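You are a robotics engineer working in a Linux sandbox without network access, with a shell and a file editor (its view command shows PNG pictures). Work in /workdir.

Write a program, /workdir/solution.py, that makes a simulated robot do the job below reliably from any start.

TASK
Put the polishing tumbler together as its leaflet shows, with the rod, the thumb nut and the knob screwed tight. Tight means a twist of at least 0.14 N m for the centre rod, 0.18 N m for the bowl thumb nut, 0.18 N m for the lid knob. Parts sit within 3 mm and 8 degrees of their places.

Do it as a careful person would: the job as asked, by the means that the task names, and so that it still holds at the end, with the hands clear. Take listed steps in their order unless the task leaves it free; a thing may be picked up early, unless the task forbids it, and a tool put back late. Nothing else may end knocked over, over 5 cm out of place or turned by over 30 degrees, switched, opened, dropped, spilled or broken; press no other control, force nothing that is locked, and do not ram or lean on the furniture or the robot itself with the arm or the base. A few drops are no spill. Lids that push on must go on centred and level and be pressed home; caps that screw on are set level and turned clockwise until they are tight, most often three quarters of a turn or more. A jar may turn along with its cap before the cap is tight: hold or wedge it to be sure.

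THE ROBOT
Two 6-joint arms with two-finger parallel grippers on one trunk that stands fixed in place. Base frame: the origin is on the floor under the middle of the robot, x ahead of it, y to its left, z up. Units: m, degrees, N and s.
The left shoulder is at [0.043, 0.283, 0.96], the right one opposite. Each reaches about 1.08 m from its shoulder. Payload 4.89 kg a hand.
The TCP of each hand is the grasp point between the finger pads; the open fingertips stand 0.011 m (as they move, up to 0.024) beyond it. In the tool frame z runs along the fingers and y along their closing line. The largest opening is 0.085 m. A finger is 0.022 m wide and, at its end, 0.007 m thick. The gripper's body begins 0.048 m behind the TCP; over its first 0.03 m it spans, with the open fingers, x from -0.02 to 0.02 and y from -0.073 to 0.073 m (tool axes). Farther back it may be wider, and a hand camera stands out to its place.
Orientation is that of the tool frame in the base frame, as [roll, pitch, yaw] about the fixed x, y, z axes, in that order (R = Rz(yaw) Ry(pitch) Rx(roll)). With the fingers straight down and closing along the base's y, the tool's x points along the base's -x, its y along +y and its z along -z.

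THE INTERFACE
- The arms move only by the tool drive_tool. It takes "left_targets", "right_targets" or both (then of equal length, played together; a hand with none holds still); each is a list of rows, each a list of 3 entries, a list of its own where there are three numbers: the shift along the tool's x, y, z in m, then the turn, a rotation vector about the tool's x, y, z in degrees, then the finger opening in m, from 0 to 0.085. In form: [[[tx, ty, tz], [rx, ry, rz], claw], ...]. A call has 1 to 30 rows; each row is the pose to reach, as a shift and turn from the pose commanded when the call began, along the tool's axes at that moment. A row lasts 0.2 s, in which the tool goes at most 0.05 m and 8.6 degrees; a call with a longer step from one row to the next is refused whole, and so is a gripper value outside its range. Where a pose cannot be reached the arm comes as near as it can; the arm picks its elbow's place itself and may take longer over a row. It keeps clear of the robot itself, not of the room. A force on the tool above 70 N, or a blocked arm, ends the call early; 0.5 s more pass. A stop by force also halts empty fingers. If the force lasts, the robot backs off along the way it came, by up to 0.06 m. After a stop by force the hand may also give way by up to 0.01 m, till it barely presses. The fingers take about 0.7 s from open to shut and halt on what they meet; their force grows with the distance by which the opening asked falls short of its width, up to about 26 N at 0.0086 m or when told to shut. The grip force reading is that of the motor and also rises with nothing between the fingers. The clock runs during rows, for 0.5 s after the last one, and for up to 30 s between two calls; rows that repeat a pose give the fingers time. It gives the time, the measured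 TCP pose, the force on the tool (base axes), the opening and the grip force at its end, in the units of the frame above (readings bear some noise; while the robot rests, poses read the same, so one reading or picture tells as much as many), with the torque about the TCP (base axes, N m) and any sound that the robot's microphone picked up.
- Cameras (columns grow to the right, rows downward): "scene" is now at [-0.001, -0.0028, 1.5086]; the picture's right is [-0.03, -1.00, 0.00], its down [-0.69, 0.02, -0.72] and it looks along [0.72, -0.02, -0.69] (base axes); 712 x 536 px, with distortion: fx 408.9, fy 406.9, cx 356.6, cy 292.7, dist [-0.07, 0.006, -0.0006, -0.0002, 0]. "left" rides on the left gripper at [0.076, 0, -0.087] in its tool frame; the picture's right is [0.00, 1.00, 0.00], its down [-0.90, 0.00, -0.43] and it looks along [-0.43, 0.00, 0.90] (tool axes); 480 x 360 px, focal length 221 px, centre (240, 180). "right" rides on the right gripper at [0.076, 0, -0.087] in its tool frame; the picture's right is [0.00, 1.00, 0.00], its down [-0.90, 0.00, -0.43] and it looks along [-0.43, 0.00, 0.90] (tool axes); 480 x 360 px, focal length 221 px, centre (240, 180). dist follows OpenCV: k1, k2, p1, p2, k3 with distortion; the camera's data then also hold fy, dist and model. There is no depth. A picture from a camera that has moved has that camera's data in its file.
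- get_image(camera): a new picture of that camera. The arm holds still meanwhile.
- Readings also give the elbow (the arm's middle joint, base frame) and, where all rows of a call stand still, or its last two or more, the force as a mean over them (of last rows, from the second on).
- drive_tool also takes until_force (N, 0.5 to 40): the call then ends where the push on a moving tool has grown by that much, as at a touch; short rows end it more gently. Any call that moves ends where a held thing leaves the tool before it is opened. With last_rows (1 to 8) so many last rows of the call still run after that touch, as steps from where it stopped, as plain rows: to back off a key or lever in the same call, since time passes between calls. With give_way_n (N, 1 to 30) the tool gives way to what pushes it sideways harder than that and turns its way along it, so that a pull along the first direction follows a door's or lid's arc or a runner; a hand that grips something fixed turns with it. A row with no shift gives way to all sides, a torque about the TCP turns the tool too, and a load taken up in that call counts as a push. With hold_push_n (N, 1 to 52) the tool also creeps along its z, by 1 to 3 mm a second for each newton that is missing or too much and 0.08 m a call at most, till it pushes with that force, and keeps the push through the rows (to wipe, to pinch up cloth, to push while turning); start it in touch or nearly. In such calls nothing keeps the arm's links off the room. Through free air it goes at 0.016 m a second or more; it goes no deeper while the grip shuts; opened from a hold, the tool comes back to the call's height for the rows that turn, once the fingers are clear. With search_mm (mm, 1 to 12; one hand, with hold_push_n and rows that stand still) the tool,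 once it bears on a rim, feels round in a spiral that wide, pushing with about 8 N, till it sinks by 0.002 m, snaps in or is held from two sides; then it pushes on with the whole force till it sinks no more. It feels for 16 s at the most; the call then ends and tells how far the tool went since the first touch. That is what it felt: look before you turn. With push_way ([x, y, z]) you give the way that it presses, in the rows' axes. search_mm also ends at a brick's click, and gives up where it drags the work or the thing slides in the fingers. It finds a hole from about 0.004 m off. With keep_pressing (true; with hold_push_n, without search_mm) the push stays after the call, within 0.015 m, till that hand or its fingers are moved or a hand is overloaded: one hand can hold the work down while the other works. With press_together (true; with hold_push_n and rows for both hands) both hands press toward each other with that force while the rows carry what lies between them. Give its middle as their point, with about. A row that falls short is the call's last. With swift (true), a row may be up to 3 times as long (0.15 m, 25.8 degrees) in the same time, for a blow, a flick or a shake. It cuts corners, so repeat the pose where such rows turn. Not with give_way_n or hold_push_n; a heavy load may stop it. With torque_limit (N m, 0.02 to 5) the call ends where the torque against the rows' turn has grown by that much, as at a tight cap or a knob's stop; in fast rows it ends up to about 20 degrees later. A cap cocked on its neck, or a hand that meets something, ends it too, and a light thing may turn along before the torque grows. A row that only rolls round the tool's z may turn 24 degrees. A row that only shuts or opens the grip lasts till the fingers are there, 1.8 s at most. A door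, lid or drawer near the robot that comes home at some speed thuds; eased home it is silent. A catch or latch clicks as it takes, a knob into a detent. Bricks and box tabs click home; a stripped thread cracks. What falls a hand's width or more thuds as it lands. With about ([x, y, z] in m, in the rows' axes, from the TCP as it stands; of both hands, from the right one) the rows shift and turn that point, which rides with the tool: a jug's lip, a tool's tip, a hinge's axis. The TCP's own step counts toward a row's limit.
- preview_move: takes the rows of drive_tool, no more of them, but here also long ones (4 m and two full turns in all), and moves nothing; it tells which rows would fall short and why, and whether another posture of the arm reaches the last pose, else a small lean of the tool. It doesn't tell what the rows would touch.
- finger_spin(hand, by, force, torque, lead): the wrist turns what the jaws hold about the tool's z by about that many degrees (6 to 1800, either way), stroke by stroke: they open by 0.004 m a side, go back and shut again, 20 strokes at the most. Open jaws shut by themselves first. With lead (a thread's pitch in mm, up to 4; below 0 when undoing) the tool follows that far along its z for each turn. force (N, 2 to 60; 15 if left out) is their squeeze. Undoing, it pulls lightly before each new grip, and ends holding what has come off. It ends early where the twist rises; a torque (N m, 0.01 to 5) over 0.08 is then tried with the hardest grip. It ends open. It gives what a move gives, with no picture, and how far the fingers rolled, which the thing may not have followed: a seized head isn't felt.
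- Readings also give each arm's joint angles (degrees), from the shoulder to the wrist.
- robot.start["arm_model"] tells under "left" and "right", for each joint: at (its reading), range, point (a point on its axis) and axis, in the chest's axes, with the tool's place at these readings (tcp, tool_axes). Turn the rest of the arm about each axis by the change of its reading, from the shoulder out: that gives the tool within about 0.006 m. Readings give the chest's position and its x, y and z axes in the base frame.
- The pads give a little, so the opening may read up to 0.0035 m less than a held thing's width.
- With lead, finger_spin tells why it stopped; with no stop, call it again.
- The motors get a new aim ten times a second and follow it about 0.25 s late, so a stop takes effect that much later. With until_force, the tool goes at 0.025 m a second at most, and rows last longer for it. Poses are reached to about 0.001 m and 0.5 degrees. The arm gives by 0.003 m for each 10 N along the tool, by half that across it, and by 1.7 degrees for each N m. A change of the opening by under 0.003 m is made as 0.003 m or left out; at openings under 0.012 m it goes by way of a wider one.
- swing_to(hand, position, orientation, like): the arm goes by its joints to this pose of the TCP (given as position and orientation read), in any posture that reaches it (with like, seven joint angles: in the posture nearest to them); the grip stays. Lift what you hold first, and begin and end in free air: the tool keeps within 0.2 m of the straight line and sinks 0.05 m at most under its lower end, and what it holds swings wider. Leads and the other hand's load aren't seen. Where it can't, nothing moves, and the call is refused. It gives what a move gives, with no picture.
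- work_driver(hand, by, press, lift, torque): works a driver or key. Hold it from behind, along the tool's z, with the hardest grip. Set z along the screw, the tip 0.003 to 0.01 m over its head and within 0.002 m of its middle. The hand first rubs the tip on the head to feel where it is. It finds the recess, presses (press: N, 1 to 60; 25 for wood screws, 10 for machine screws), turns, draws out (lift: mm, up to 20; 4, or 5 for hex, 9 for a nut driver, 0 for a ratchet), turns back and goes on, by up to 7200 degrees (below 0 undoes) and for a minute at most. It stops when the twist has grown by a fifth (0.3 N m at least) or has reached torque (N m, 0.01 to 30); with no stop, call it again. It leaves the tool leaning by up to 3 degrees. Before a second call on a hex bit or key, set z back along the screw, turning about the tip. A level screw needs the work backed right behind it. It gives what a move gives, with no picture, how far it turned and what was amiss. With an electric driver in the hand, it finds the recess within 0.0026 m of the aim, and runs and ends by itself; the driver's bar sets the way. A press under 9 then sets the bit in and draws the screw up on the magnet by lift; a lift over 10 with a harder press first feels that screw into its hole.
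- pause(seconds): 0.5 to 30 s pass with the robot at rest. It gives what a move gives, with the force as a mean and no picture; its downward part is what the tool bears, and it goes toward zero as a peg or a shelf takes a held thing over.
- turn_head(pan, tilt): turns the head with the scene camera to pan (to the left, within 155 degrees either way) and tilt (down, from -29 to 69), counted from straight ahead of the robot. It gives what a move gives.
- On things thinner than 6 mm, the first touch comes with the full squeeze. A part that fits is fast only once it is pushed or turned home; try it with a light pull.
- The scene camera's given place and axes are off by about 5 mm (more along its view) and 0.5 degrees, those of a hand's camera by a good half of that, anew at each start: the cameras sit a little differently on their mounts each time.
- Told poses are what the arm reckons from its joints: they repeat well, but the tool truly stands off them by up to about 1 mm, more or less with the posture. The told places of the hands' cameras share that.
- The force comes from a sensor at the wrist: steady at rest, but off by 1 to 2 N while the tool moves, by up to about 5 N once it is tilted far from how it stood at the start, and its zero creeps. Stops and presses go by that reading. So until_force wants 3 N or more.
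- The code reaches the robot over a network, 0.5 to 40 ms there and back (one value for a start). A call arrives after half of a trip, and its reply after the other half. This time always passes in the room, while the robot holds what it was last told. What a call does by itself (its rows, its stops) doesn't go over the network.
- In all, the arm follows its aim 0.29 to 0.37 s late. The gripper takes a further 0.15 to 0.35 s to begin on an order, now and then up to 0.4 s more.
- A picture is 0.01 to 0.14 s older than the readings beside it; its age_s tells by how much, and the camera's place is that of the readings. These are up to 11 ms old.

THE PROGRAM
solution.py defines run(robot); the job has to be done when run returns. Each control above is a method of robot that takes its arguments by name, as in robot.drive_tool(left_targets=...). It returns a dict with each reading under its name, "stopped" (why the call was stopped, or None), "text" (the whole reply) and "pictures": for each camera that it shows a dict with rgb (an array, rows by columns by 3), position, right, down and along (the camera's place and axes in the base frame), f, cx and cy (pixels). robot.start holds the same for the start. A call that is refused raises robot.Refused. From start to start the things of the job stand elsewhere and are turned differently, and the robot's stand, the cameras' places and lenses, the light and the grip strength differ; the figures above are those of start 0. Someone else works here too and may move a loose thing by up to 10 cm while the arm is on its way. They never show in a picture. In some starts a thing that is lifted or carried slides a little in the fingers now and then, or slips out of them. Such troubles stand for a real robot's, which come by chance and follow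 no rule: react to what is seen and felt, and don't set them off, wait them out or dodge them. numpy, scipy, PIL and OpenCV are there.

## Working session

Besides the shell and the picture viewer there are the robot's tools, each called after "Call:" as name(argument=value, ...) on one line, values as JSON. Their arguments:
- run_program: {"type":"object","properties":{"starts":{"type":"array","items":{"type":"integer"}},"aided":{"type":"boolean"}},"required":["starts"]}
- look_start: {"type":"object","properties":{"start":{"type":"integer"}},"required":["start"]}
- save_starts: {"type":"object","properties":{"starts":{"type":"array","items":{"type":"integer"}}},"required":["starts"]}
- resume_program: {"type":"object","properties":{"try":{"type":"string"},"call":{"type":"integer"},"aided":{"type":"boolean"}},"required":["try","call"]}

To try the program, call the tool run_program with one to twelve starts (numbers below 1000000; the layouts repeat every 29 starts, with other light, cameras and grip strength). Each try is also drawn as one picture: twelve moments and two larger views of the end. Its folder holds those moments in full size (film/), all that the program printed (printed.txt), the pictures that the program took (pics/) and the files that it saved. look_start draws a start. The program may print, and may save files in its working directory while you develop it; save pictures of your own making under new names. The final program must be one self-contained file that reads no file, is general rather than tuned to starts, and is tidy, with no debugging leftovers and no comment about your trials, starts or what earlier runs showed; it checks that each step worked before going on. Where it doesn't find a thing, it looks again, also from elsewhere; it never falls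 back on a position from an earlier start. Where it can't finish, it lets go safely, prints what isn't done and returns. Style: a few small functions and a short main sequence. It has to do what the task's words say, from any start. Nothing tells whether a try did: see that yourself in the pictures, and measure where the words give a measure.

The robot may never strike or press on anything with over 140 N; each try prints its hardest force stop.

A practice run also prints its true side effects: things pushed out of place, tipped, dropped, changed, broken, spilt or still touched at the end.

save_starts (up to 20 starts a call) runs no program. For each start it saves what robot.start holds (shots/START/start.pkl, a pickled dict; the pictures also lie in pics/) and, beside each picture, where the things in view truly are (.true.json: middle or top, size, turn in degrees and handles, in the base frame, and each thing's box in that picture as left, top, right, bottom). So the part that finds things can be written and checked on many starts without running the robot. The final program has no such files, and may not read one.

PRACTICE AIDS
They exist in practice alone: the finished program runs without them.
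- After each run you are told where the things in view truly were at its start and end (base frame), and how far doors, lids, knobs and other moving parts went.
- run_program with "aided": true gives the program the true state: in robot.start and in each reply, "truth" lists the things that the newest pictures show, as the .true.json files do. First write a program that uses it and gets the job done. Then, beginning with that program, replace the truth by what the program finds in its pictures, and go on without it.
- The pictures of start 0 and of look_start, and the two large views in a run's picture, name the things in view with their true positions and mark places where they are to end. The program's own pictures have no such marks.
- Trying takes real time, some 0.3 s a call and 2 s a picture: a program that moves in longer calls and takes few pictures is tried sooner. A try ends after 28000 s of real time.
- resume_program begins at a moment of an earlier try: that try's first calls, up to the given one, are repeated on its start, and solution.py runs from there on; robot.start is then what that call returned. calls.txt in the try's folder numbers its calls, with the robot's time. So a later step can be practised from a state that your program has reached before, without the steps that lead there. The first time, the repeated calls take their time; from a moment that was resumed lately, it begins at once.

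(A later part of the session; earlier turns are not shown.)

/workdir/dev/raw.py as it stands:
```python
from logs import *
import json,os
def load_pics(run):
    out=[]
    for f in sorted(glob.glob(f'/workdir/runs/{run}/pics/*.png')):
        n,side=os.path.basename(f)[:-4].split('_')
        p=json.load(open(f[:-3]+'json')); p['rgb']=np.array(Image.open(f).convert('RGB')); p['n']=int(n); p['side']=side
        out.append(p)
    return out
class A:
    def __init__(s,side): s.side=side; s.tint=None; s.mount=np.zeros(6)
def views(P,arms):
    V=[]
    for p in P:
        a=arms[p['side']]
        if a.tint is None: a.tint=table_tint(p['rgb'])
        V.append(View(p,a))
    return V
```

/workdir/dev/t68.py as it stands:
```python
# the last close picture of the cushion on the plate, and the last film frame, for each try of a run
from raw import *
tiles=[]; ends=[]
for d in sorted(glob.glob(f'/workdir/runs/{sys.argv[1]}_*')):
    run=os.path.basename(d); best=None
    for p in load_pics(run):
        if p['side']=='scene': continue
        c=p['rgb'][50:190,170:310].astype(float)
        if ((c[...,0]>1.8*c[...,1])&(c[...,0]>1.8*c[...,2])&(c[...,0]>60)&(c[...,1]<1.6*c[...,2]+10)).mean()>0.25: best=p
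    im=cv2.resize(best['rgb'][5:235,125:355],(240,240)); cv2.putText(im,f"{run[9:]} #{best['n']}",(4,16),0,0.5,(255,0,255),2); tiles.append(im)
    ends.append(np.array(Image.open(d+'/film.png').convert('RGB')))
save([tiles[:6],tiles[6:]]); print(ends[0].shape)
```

View /workdir/pics/m.png

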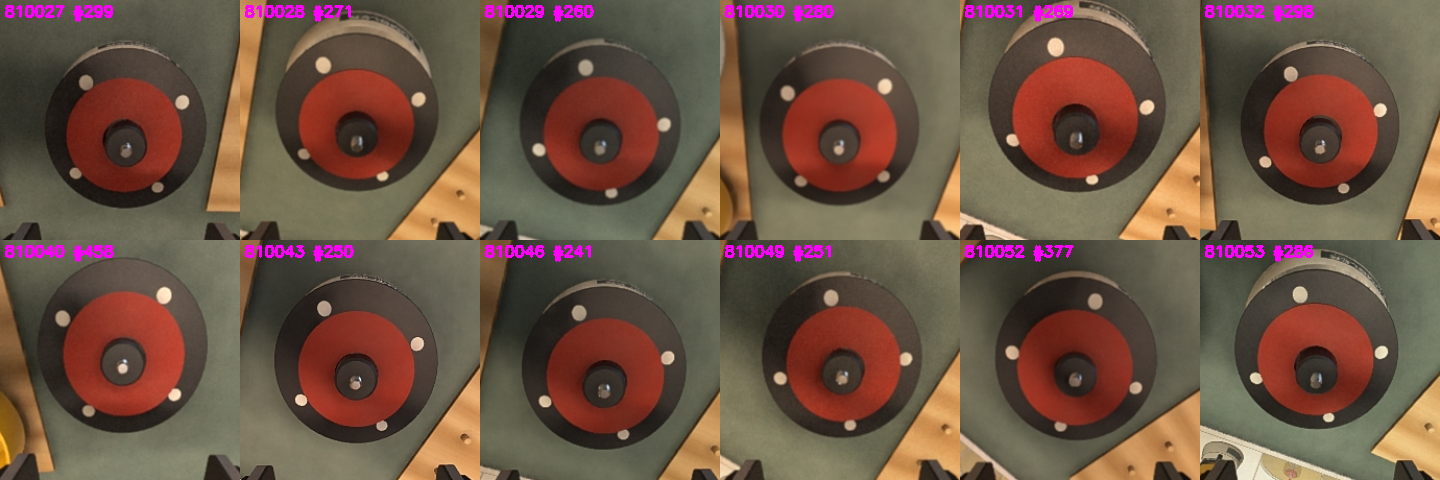

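View /workdir/runs/057_start810040/film.png

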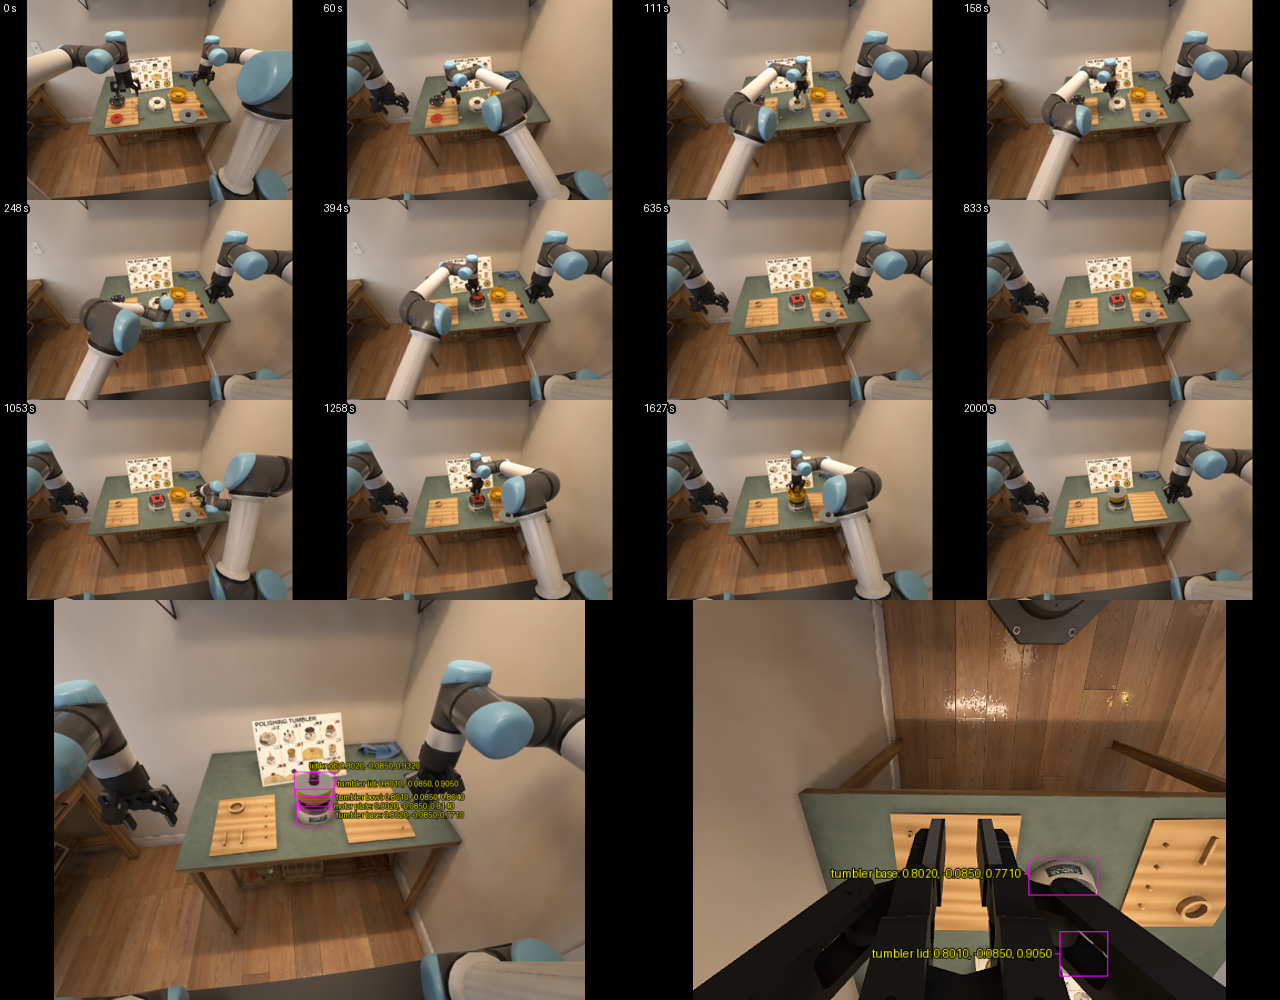

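Call:
run_program(starts=[810033,810034,810035,810036,810037,810038,810039,810041,810042,810044,810045,810047])

```text
start 810033: the program ran to its end; ended at 1415 s after 434 calls; force stops 0; side effects: none; picture: runs/058_start810033/film.png
truly, at the start (base frame, m): tumbler base middle [0.844, -0.027, 0.771], turned -99.0 degrees; coil spring middle [0.853, 0.082, 0.748], turned 1.0 degrees; coil spring middle [0.675, 0.143, 0.763], turned -111.0 degrees; coil spring middle [0.889, 0.091, 0.755], turned -95.0 degrees; coil spring middle [0.798, 0.112, 0.763], turned 24.0 degrees; motor plate middle [0.915, 0.27, 0.792], turned -90.0 degrees; rubber cushion middle [0.745, 0.27, 0.762], turned -90.0 degrees; tumbler bowl middle [0.925, -0.23, 0.783], turned -90.0 degrees; tumbler lid middle [0.745, -0.23, 0.76], turned -90.0 degrees; lid washer middle [0.705, -0.375, 0.758], turned -90.0 degrees; centre rod middle [1.019, -0.408, 0.76], turned -22.0 degrees; bowl thumb nut middle [0.921, -0.394, 0.755], turned 63.0 degrees; lid knob middle [0.772, -0.427, 0.753], turned -111.0 degrees; bowl board middle [0.835, -0.28, 0.754], turned -90.0 degrees
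truly, at the end (base frame, m): tumbler base middle [0.844, -0.027, 0.771], turned -99.0 degrees; coil spring middle [0.801, -0.056, 0.805], turned -149.0 degrees; motor plate middle [0.844, -0.027, 0.814], turned -99.0 degrees; rubber cushion middle [0.845, -0.028, 0.827], turned -114.0 degrees; tumbler bowl middle [0.844, -0.027, 0.864], turned -68.0 degrees; tumbler lid middle [0.845, -0.027, 0.905], turned -71.0 degrees; bowl thumb nut middle [0.844, -0.027, 0.888], turned -16.0 degrees; lid knob middle [0.844, -0.027, 0.932], turned -138.0 degrees

start 810034: the program ran to its end; ended at 1812 s after 572 calls; force stops 0; side effects: none; picture: runs/058_start810034/film.png
truly, at the start (base frame, m): tumbler base middle [0.822, -0.04, 0.771], turned -92.0 degrees; coil spring middle [0.775, 0.167, 0.763], turned -16.0 degrees; coil spring middle [0.628, 0.146, 0.763], turned 62.0 degrees; coil spring middle [0.728, 0.095, 0.755], turned -124.0 degrees; coil spring middle [0.827, 0.082, 0.748], turned 179.0 degrees; motor plate middle [0.865, 0.27, 0.792], turned -90.0 degrees; rubber cushion middle [0.695, 0.27, 0.762], turned -90.0 degrees; tumbler bowl middle [0.876, -0.244, 0.783], turned -90.0 degrees; tumbler lid middle [0.696, -0.244, 0.76], turned -90.0 degrees; lid washer middle [0.656, -0.389, 0.758], turned -90.0 degrees; centre rod middle [1.026, -0.368, 0.752], turned 135.0 degrees; bowl thumb nut middle [0.779, -0.416, 0.755], turned 177.0 degrees; lid knob middle [0.727, -0.374, 0.757], turned -162.0 degrees; spring board middle [0.78, 0.23, 0.752], turned -90.0 degrees; bowl board middle [0.786, -0.294, 0.754], turned -90.0 degrees
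truly, at the end (base frame, m): tumbler base middle [0.822, -0.04, 0.771], turned -92.0 degrees; coil spring middle [0.86, -0.005, 0.805], turned -7.0 degrees; coil spring middle [0.783, -0.075, 0.805], turned 37.0 degrees; coil spring middle [0.786, -0.001, 0.805], turned -116.0 degrees; motor plate middle [0.822, -0.04, 0.814], turned -92.0 degrees; rubber cushion middle [0.821, -0.038, 0.827], turned -103.0 degrees; tumbler bowl middle [0.821, -0.041, 0.864], turned -79.0 degrees; tumbler lid middle [0.821, -0.04, 0.905], turned -82.0 degrees; lid knob middle [0.822, -0.04, 0.932], turned 81.0 degrees
motor plate: the motor plate did not go home
centre rod: stopped in row 4 (right hand): the held thing left the tool; the commanded pose is now the measured one
centre rod: stopped in row 7 (right hand): the held thing left the tool; the commanded pose is now the measured one

start 810035: the program ran to its end; ended at 1417 s after 449 calls; force stops 0; side effects: none; picture: runs/058_start810035/film.png
truly, at the start (base frame, m): tumbler base middle [0.871, -0.008, 0.771], turned -81.0 degrees; coil spring middle [0.753, 0.115, 0.763], turned -157.0 degrees; coil spring middle [0.834, 0.254, 0.763], turned -108.0 degrees; coil spring middle [0.683, 0.12, 0.763], turned 4.0 degrees; coil spring middle [0.841, 0.156, 0.763], turned 165.0 degrees; motor plate middle [0.923, 0.277, 0.792], turned -90.0 degrees; rubber cushion middle [0.753, 0.277, 0.762], turned -90.0 degrees; tumbler bowl middle [0.925, -0.23, 0.783], turned -90.0 degrees; tumbler lid middle [0.745, -0.23, 0.76], turned -90.0 degrees; lid washer middle [0.705, -0.375, 0.758], turned -90.0 degrees; centre rod middle [0.983, -0.351, 0.76], turned 89.0 degrees; bowl thumb nut middle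 [0.871, -0.349, 0.755], turned 54.0 degrees; lid knob middle [0.873, -0.423, 0.754], turned 70.0 degrees; spring board middle [0.838, 0.237, 0.752], turned -90.0 degrees; bowl board middle [0.835, -0.28, 0.754], turned -90.0 degrees
truly, at the end (base frame, m): tumbler base middle [0.839, -0.02, 0.771], turned -83.0 degrees; coil spring middle [0.798, 0.013, 0.805], turned 145.0 degrees; motor plate middle [0.839, -0.02, 0.814], turned -83.0 degrees; rubber cushion middle [0.839, -0.021, 0.827], turned -114.0 degrees; tumbler bowl middle [0.839, -0.019, 0.864], turned -68.0 degrees; tumbler lid middle [0.839, -0.019, 0.905], turned -67.0 degrees; bowl thumb nut middle [0.839, -0.02, 0.888], turned 28.0 degrees; lid knob middle [0.839, -0.02, 0.932], turned -157.0 degrees

start 810036: the program ran to its end; ended at 1425 s after 451 calls; force stops 0; side effects: none; picture: runs/058_start810036/film.png
truly, at the start (base frame, m): tumbler base middle [0.852, -0.088, 0.771], turned -81.0 degrees; coil spring middle [0.706, 0.047, 0.748], turned 4.0 degrees; coil spring middle [0.76, 0.042, 0.755], turned -34.0 degrees; coil spring middle [0.803, 0.135, 0.763], turned 124.0 degrees; coil spring middle [0.846, 0.059, 0.748], turned -170.0 degrees; motor plate middle [0.871, 0.255, 0.792], turned -84.0 degrees; rubber cushion middle [0.702, 0.238, 0.762], turned -84.0 degrees; tumbler bowl middle [0.875, -0.28, 0.783], turned -90.0 degrees; tumbler lid middle [0.695, -0.28, 0.76], turned -90.0 degrees; lid washer middle [0.655, -0.425, 0.758], turned -90.0 degrees; centre rod middle [1.01, -0.421, 0.752], turned 27.0 degrees; bowl thumb nut middle [0.714, -0.384, 0.755], turned 91.0 degrees; lid knob middle [0.763, -0.43, 0.757], turned 66.0 degrees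; spring board middle [0.791, 0.207, 0.752], turned -84.0 degrees; bowl board middle [0.785, -0.33, 0.754], turned -90.0 degrees
truly, at the end (base frame, m): tumbler base middle [0.852, -0.088, 0.771], turned -81.0 degrees; coil spring middle [0.81, -0.058, 0.805], turned -8.0 degrees; motor plate middle [0.852, -0.088, 0.814], turned -79.0 degrees; tumbler bowl middle [0.852, -0.088, 0.864], turned -81.0 degrees; tumbler lid middle [0.852, -0.087, 0.905], turned -80.0 degrees; centre rod middle [0.852, -0.088, 0.892], turned -65.0 degrees; lid knob middle [0.852, -0.088, 0.932], turned -47.0 degrees
thumb nut: stopped in row 5 (right hand): the held thing left the tool; the commanded pose is now the measured one

start 810037: the program ran to its end; ended at 1729 s after 590 calls; force stops 0; side effects: none; picture: runs/058_start810037/film.png
truly, at the start (base frame, m): tumbler base middle [0.743, -0.041, 0.771], turned -89.0 degrees; coil spring middle [0.804, 0.172, 0.763], turned 19.0 degrees; coil spring middle [0.736, 0.138, 0.763], turned -72.0 degrees; coil spring middle [0.796, 0.123, 0.763], turned 51.0 degrees; coil spring middle [0.843, 0.092, 0.755], turned -76.0 degrees; motor plate middle [0.88, 0.284, 0.792], turned -90.0 degrees; rubber cushion middle [0.71, 0.283, 0.762], turned -90.0 degrees; tumbler bowl middle [0.878, -0.244, 0.783], turned -93.0 degrees; tumbler lid middle [0.698, -0.236, 0.76], turned -93.0 degrees; lid washer middle [0.651, -0.379, 0.758], turned -93.0 degrees; centre rod middle [0.966, -0.409, 0.752], turned -131.0 degrees; bowl thumb nut middle [0.874, -0.411, 0.755], turned 38.0 degrees; lid knob middle [0.769, -0.361, 0.757], turned 156.0 degrees; bowl board middle [0.786, -0.29, 0.754], turned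 -93.0 degrees; spring board middle [0.795, 0.243, 0.752], turned -90.0 degrees
truly, at the end (base frame, m): tumbler base middle [0.743, -0.041, 0.771], turned -89.0 degrees; coil spring middle [0.706, -0.078, 0.805], turned -14.0 degrees; motor plate middle [0.743, -0.041, 0.814], turned -89.0 degrees; tumbler bowl middle [0.742, -0.041, 0.864], turned -168.0 degrees; tumbler lid middle [0.742, -0.04, 0.905], turned -77.0 degrees; lid knob middle [0.743, -0.041, 0.932], turned 37.0 degrees
centre rod: stopped in row 4 (right hand): the held thing left the tool; the commanded pose is now the measured one
centre rod: stopped in row 5 (right hand): the held thing left the tool; the commanded pose is now the measured one
centre rod: the tumbler is not where it was

start 810038: the program ran to its end; ended at 1352 s after 411 calls; force stops 0; side effects: none; picture: runs/058_start810038/film.png
truly, at the start (base frame, m): tumbler base middle [0.777, -0.017, 0.771], turned -87.0 degrees; coil spring middle [0.798, 0.107, 0.763], turned 97.0 degrees; coil spring middle [0.775, 0.174, 0.763], turned 149.0 degrees; coil spring middle [0.757, 0.078, 0.748], turned -4.0 degrees; coil spring middle [0.86, 0.145, 0.763], turned -90.0 degrees; motor plate middle [0.865, 0.27, 0.792], turned -90.0 degrees; rubber cushion middle [0.695, 0.27, 0.762], turned -90.0 degrees; tumbler bowl middle [0.875, -0.23, 0.783], turned -90.0 degrees; tumbler lid middle [0.659, -0.232, 0.76], turned 35.0 degrees; lid washer middle [0.655, -0.375, 0.758], turned -90.0 degrees; centre rod middle [0.928, -0.373, 0.76], turned -83.0 degrees; bowl thumb nut middle [0.839, -0.363, 0.755], turned 30.0 degrees; lid knob middle [0.748, -0.411, 0.757], turned 121.0 degrees; bowl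 board middle [0.785, -0.28, 0.754], turned -90.0 degrees; spring board middle [0.78, 0.23, 0.752], turned -90.0 degrees
truly, at the end (base frame, m): tumbler base middle [0.777, -0.017, 0.771], turned -87.0 degrees; coil spring middle [0.743, -0.056, 0.805], turned -68.0 degrees; motor plate middle [0.777, -0.017, 0.814], turned -85.0 degrees; rubber cushion middle [0.778, -0.017, 0.827], turned -115.0 degrees; tumbler bowl middle [0.777, -0.017, 0.864], turned -71.0 degrees; tumbler lid middle [0.777, -0.017, 0.905], turned 53.0 degrees; bowl thumb nut middle [0.777, -0.017, 0.888], turned -47.0 degrees; lid knob middle [0.777, -0.017, 0.932], turned 21.0 degrees

start 810039: the program ran to its end; ended at 1332 s after 438 calls; force stops 0; side effects: none; picture: runs/058_start810039/film.png
truly, at the start (base frame, m): tumbler base middle [0.801, -0.031, 0.771], turned -99.0 degrees; coil spring middle [0.852, 0.166, 0.763], turned 94.0 degrees; coil spring middle [0.693, 0.101, 0.763], turned 165.0 degrees; coil spring middle [0.835, 0.368, 0.755], turned -75.0 degrees; coil spring middle [0.77, 0.073, 0.748], turned -1.0 degrees; motor plate middle [0.922, 0.258, 0.792], turned -91.0 degrees; rubber cushion middle [0.752, 0.261, 0.762], turned -91.0 degrees; tumbler bowl middle [0.925, -0.23, 0.783], turned -90.0 degrees; tumbler lid middle [0.745, -0.23, 0.76], turned -90.0 degrees; lid washer middle [0.705, -0.375, 0.758], turned -90.0 degrees; centre rod middle [1.004, -0.4, 0.752], turned 171.0 degrees; bowl thumb nut middle [0.836, -0.393, 0.755], turned -66.0 degrees; lid knob middle [0.772, -0.356, 0.757], turned -146.0 degrees; bowl board middle [0.835, -0.28, 0.754], turned -90.0 degrees
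truly, at the end (base frame, m): tumbler base middle [0.801, -0.031, 0.771], turned -99.0 degrees; coil spring middle [0.758, -0.062, 0.805], turned 126.0 degrees; motor plate middle [0.801, -0.031, 0.814], turned -99.0 degrees; tumbler bowl middle [0.8, -0.032, 0.864], turned -69.0 degrees; tumbler lid middle [0.8, -0.032, 0.905], turned -70.0 degrees; lid washer middle [0.801, -0.032, 0.92], turned -54.0 degrees; centre rod middle [0.801, -0.031, 0.892], turned 167.0 degrees; lid knob middle [0.801, -0.031, 0.932], turned 91.0 degrees
knob: the fingers missed the knob

start 810041: the program ran to its end; ended at 1453 s after 468 calls; force stops 0; side effects: none; picture: runs/058_start810041/film.png
truly, at the start (base frame, m): tumbler base middle [0.887, -0.07, 0.771], turned -79.0 degrees; coil spring middle [0.699, 0.082, 0.763], turned -6.0 degrees; coil spring middle [0.925, 0.03, 0.748], turned 4.0 degrees; coil spring middle [0.755, 0.075, 0.763], turned -4.0 degrees; coil spring middle [0.857, 0.063, 0.763], turned 14.0 degrees; motor plate middle [0.915, 0.22, 0.792], turned -90.0 degrees; rubber cushion middle [0.745, 0.22, 0.762], turned -90.0 degrees; tumbler bowl middle [0.911, -0.302, 0.783], turned -85.0 degrees; tumbler lid middle [0.732, -0.318, 0.76], turned -85.0 degrees; lid washer middle [0.705, -0.466, 0.758], turned -85.0 degrees; centre rod middle [1.077, -0.425, 0.749], turned -109.0 degrees; bowl thumb nut middle [0.867, -0.419, 0.755], turned -61.0 degrees; lid knob middle [0.814, -0.456, 0.757], turned 5.0 degrees
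truly, at the end (base frame, m): tumbler base middle [0.866, -0.077, 0.771], turned -80.0 degrees; coil spring middle [0.824, -0.046, 0.805], turned -41.0 degrees; motor plate middle [0.867, -0.077, 0.814], turned -80.0 degrees; tumbler bowl middle [0.866, -0.077, 0.864], turned -76.0 degrees; tumbler lid middle [0.866, -0.076, 0.905], turned -73.0 degrees; lid washer middle [0.866, -0.077, 0.92], turned -57.0 degrees; centre rod middle [0.867, -0.077, 0.892], turned 117.0 degrees; lid knob middle [0.867, -0.077, 0.932], turned -80.0 degrees
spring: the fingers missed the spring

start 810042: the program ran to its end; ended at 1534 s after 497 calls; force stops 0; side effects: none; picture: runs/058_start810042/film.png
truly, at the start (base frame, m): tumbler base middle [0.818, -0.033, 0.771], turned -89.0 degrees; coil spring middle [0.905, 0.093, 0.755], turned 137.0 degrees; coil spring middle [0.814, 0.118, 0.763], turned 111.0 degrees; coil spring middle [0.866, 0.155, 0.763], turned -87.0 degrees; coil spring middle [0.664, 0.136, 0.748], turned 90.0 degrees; motor plate middle [0.925, 0.283, 0.792], turned -87.0 degrees; rubber cushion middle [0.755, 0.275, 0.762], turned -87.0 degrees; tumbler bowl middle [0.926, -0.238, 0.783], turned -91.0 degrees; tumbler lid middle [0.746, -0.235, 0.76], turned -91.0 degrees; lid washer middle [0.703, -0.379, 0.758], turned -91.0 degrees; centre rod middle [0.973, -0.411, 0.76], turned -50.0 degrees; bowl thumb nut middle [0.885, -0.347, 0.755], turned 19.0 degrees; lid knob middle [0.767, -0.385, 0.757], turned 107.0 degrees; bowl board middle [0.835, -0.286, 0.754], turned -91.0 degrees
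truly, at the end (base frame, m): tumbler base middle [0.818, -0.033, 0.771], turned -89.0 degrees; coil spring middle [0.781, 0.004, 0.805], turned 112.0 degrees; coil spring middle [0.781, -0.07, 0.805], turned 127.0 degrees; motor plate middle [0.817, -0.033, 0.814], turned -90.0 degrees; rubber cushion middle [0.817, -0.032, 0.827], turned -120.0 degrees; tumbler bowl middle [0.817, -0.033, 0.864], turned -77.0 degrees; tumbler lid middle [0.817, -0.034, 0.905], turned -76.0 degrees; centre rod middle [0.817, -0.033, 0.892], turned 171.0 degrees; bowl thumb nut middle [0.817, -0.033, 0.888], turned -73.0 degrees; lid knob middle [0.817, -0.033, 0.932], turned -13.0 degrees
spring: the fingers missed the spring
spring: the spring is not where it was

start 810044: the program ran to its end; ended at 1606 s after 550 calls; force stops 0; side effects: none; picture: runs/058_start810044/film.png
truly, at the start (base frame, m): tumbler base middle [0.871, -0.045, 0.771], turned -88.0 degrees; coil spring middle [0.73, 0.095, 0.763], turned -90.0 degrees; coil spring middle [0.813, 0.072, 0.763], turned 32.0 degrees; coil spring middle [0.714, 0.042, 0.755], turned -31.0 degrees; coil spring middle [0.91, 0.095, 0.763], turned -90.0 degrees; motor plate middle [0.915, 0.22, 0.792], turned -90.0 degrees; rubber cushion middle [0.745, 0.22, 0.762], turned -90.0 degrees; tumbler bowl middle [0.925, -0.28, 0.783], turned -90.0 degrees; tumbler lid middle [0.745, -0.28, 0.76], turned -90.0 degrees; lid washer middle [0.705, -0.425, 0.758], turned -90.0 degrees; centre rod middle [1.073, -0.466, 0.749], turned -101.0 degrees; bowl thumb nut middle [0.857, -0.392, 0.755], turned 142.0 degrees; lid knob middle [0.811, -0.476, 0.753], turned -33.0 degrees; spring board middle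 [0.83, 0.18, 0.752], turned -90.0 degrees; bowl board middle [0.835, -0.33, 0.754], turned -90.0 degrees
truly, at the end (base frame, m): tumbler base middle [0.853, -0.051, 0.771], turned -88.0 degrees; coil spring middle [0.815, -0.015, 0.805], turned -35.0 degrees; coil spring middle [0.889, -0.013, 0.805], turned 170.0 degrees; motor plate middle [0.853, -0.051, 0.814], turned -88.0 degrees; tumbler bowl middle [0.852, -0.051, 0.864], turned -75.0 degrees; tumbler lid middle [0.853, -0.051, 0.905], turned -73.0 degrees; lid knob middle [0.853, -0.051, 0.932], turned -34.0 degrees
thumb nut: stopped in row 4 (right hand): the held thing left the tool; the commanded pose is now the measured one
thumb nut: stopped in row 5 (right hand): the held thing left the tool; the commanded pose is now the measured one

start 810045: the program ran to its end; ended at 1384 s after 417 calls; force stops 0; side effects: none; picture: runs/058_start810045/film.png
truly, at the start (base frame, m): tumbler base middle [0.781, -0.032, 0.771], turned -103.0 degrees; coil spring middle [0.654, 0.129, 0.763], turned 106.0 degrees; coil spring middle [0.841, 0.083, 0.748], turned 179.0 degrees; coil spring middle [0.633, 0.095, 0.755], turned -85.0 degrees; coil spring middle [0.801, 0.384, 0.748], turned 2.0 degrees; motor plate middle [0.865, 0.27, 0.792], turned -90.0 degrees; rubber cushion middle [0.695, 0.27, 0.762], turned -90.0 degrees; tumbler bowl middle [0.85, -0.247, 0.783], turned -180.0 degrees; tumbler lid middle [0.68, -0.248, 0.76], turned -86.0 degrees; lid washer middle [0.65, -0.395, 0.758], turned -86.0 degrees; centre rod middle [1.036, -0.31, 0.752], turned 29.0 degrees; bowl thumb nut middle [0.836, -0.391, 0.755], turned 41.0 degrees; lid knob middle [0.754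, -0.41, 0.757], turned 152.0 degrees; bowl board middle [0.773, -0.292, 0.754], turned -86.0 degrees; spring board middle [0.78, 0.23, 0.752], turned -90.0 degrees
truly, at the end (base frame, m): tumbler base middle [0.781, -0.031, 0.771], turned -103.0 degrees; coil spring middle [0.754, 0.013, 0.805], turned 39.0 degrees; coil spring middle [0.737, -0.059, 0.805], turned -125.0 degrees; motor plate middle [0.781, -0.032, 0.814], turned -102.0 degrees; rubber cushion middle [0.783, -0.031, 0.827], turned -118.0 degrees; tumbler bowl middle [0.781, -0.031, 0.864], turned -164.0 degrees; tumbler lid middle [0.781, -0.031, 0.905], turned -69.0 degrees; centre rod middle [0.781, -0.032, 0.892], turned 104.0 degrees; lid knob middle [0.781, -0.032, 0.932], turned 60.0 degrees

start 810047: the program ran to its end; ended at 1538 s after 477 calls; force stops 0; side effects: none; picture: runs/058_start810047/film.png
truly, at the start (base frame, m): tumbler base middle [0.807, -0.02, 0.771], turned -85.0 degrees; coil spring middle [0.632, 0.13, 0.763], turned -79.0 degrees; coil spring middle [0.691, 0.091, 0.748], turned 176.0 degrees; coil spring middle [0.786, 0.193, 0.763], turned -60.0 degrees; coil spring middle [0.83, 0.095, 0.748], turned 6.0 degrees; motor plate middle [0.871, 0.286, 0.792], turned -89.0 degrees; rubber cushion middle [0.701, 0.283, 0.762], turned -89.0 degrees; tumbler bowl middle [0.869, -0.242, 0.783], turned -89.0 degrees; tumbler lid middle [0.689, -0.247, 0.76], turned -89.0 degrees; lid washer middle [0.652, -0.392, 0.758], turned -89.0 degrees; centre rod middle [0.965, -0.347, 0.76], turned 18.0 degrees; bowl thumb nut middle [0.81, -0.364, 0.755], turned 137.0 degrees; lid knob middle [0.715, -0.418, 0.757], turned -58.0 degrees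; bowl board middle [0.78, -0.294, 0.754], turned -89.0 degrees; spring board middle [0.787, 0.244, 0.752], turned -89.0 degrees
truly, at the end (base frame, m): tumbler base middle [0.807, -0.02, 0.771], turned -85.0 degrees; coil spring middle [0.774, -0.061, 0.805], turned 153.0 degrees; motor plate middle [0.807, -0.02, 0.814], turned -83.0 degrees; rubber cushion middle [0.808, -0.019, 0.827], turned -113.0 degrees; tumbler bowl middle [0.806, -0.02, 0.864], turned -69.0 degrees; tumbler lid middle [0.807, -0.02, 0.905], turned -68.0 degrees; lid washer middle [0.806, -0.02, 0.92], turned -51.0 degrees; centre rod middle [0.807, -0.02, 0.892], turned 158.0 degrees; lid knob middle [0.807, -0.02, 0.932], turned -156.0 degrees
spring: the spring did not go home
```

```bash
cd /workdir && cmp solution.py dev/main.py && echo same && wc -l solution.py && grep -nE "open\(|imwrite|imread|pickle|truth|np\.save|np\.load" solution.py; cd dev && OMP_NUM_THREADS=1 timeout 500 python t68.py 058 | tail -30; ls -la /workdir/pics/m.png; ls /workdir
```

```text
same
1251 solution.py
(1000, 1280, 3)
-rw-r--r-- 1 agent agent 826618 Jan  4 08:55 /workdir/pics/m.png
dev
pics
runs
shots
solution.py
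start0
```

View /workdir/pics/m.png

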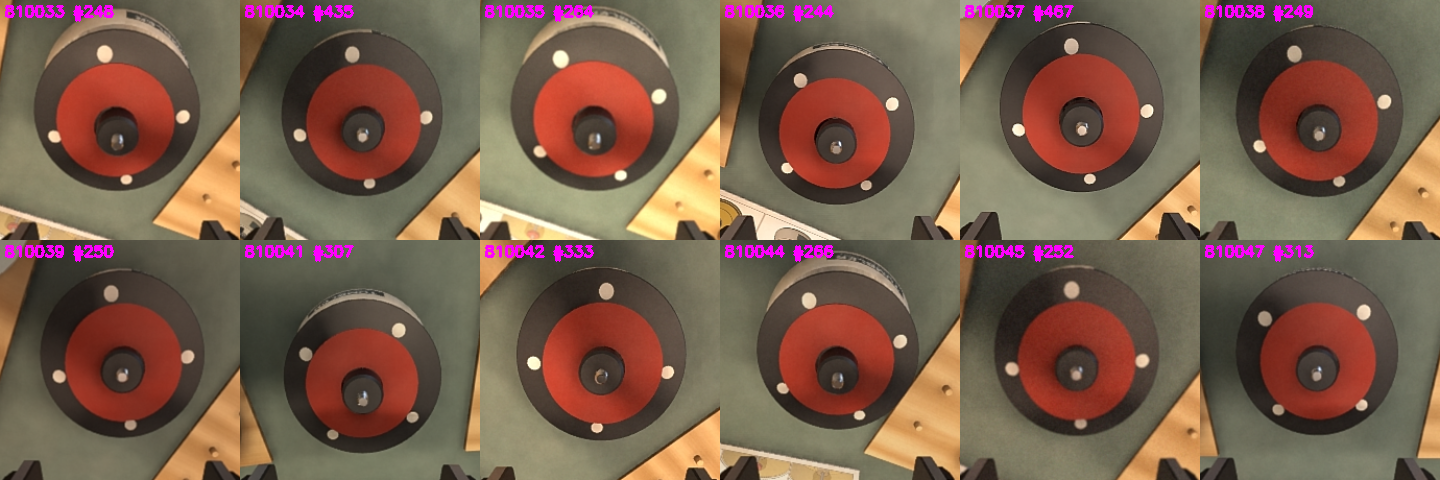

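```bash
cd /workdir && ls runs | tail -30; for d in runs/057* runs/058*; do for f in $(find $d -name printed.txt); do echo "== $f"; head -c 1200 $f; done; done
```

```text
051_start810017
052_start810017
053_start810017
054_start810017
055_start810024
056_start810017
057_start810027
057_start810028
057_start810029
057_start810030
057_start810031
057_start810032
057_start810040
057_start810043
057_start810046
057_start810049
057_start810052
057_start810053
058_start810033
058_start810034
058_start810035
058_start810036
058_start810037
058_start810038
058_start810039
058_start810041
058_start810042
058_start810044
058_start810045
058_start810047
== runs/057_start810027/printed.txt
motor plate: stopped in row 4 (left hand): the held thing left the tool; the commanded pose is now the measured one
knob: stopped in row 4 (right hand): the held thing left the tool; the commanded pose is now the measured one
== runs/057_start810028/printed.txt
knob: stopped in row 10 (right hand): the held thing left the tool; the commanded pose is now the measured one
== runs/057_start810029/printed.txt
== runs/057_start810030/printed.txt
spring: the fingers missed the spring
== runs/057_start810031/printed.txt
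thumb nut: stopped in row 5 (right hand): the held thing left the tool; the commanded pose is now the measured one
== runs/057_start810032/printed.txt
spring: stopped in row 4 (right hand): the held thing left the tool; the commanded pose is now the measured one
== runs/057_start810040/printed.txt
centre rod: stopped in row 4 (right hand): the held thing left the tool; the commanded pose is now the measured one
centre rod: the centre rod is not where it was
centre rod: the centre rod is not where it was
centre rod: the centre rod is not where it was
knob: stopped in row 8 (right hand): the held thing left the tool; the commanded pose is now the measured one
== runs/057_start810043/printed.txt
== runs/057_start810046/printed.txt
thumb nut: stopped in row 5 (right hand): the held thing left the tool; the commanded pose is now the measured one
== runs/057_start810049/printed.txt
== runs/057_start810052/printed.txt
spring: stopped in row 4 (right hand): the held thing left the tool; the commanded pose is now the measured one
motor plate: the motor plate did not go home
== runs/057_start810053/printed.txt
thumb nut: stopped in row 7 (right hand): the held thing left the tool; the commanded pose is now the measured one
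== runs/058_start810033/printed.txt
== runs/058_start810034/printed.txt
motor plate: the motor plate did not go home
centre rod: stopped in row 4 (right hand): the held thing left the tool; the commanded pose is now the measured one
centre rod: stopped in row 7 (right hand): the held thing left the tool; the commanded pose is now the measured one
== runs/058_start810035/printed.txt
== runs/058_start810036/printed.txt
thumb nut: stopped in row 5 (right hand): the held thing left the tool; the commanded pose is now the measured one
== runs/058_start810037/printed.txt
centre rod: stopped in row 4 (right hand): the held thing left the tool; the commanded pose is now the measured one
centre rod: stopped in row 5 (right hand): the held thing left the tool; the commanded pose is now the measured one
centre rod: the tumbler is not where it was
== runs/058_start810038/printed.txt
== runs/058_start810039/printed.txt
knob: the fingers missed the knob
== runs/058_start810041/printed.txt
spring: the fingers missed the spring
== runs/058_start810042/printed.txt
spring: the fingers missed the spring
spring: the spring is not where it was
== runs/058_start810044/printed.txt
thumb nut: stopped in row 4 (right hand): the held thing left the tool; the commanded pose is now the measured one
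thumb nut: stopped in row 5 (right hand): the held thing left the tool; the commanded pose is now the measured one
== runs/058_start810045/printed.txt
== runs/058_start810047/printed.txt
spring: the spring did not go home
```

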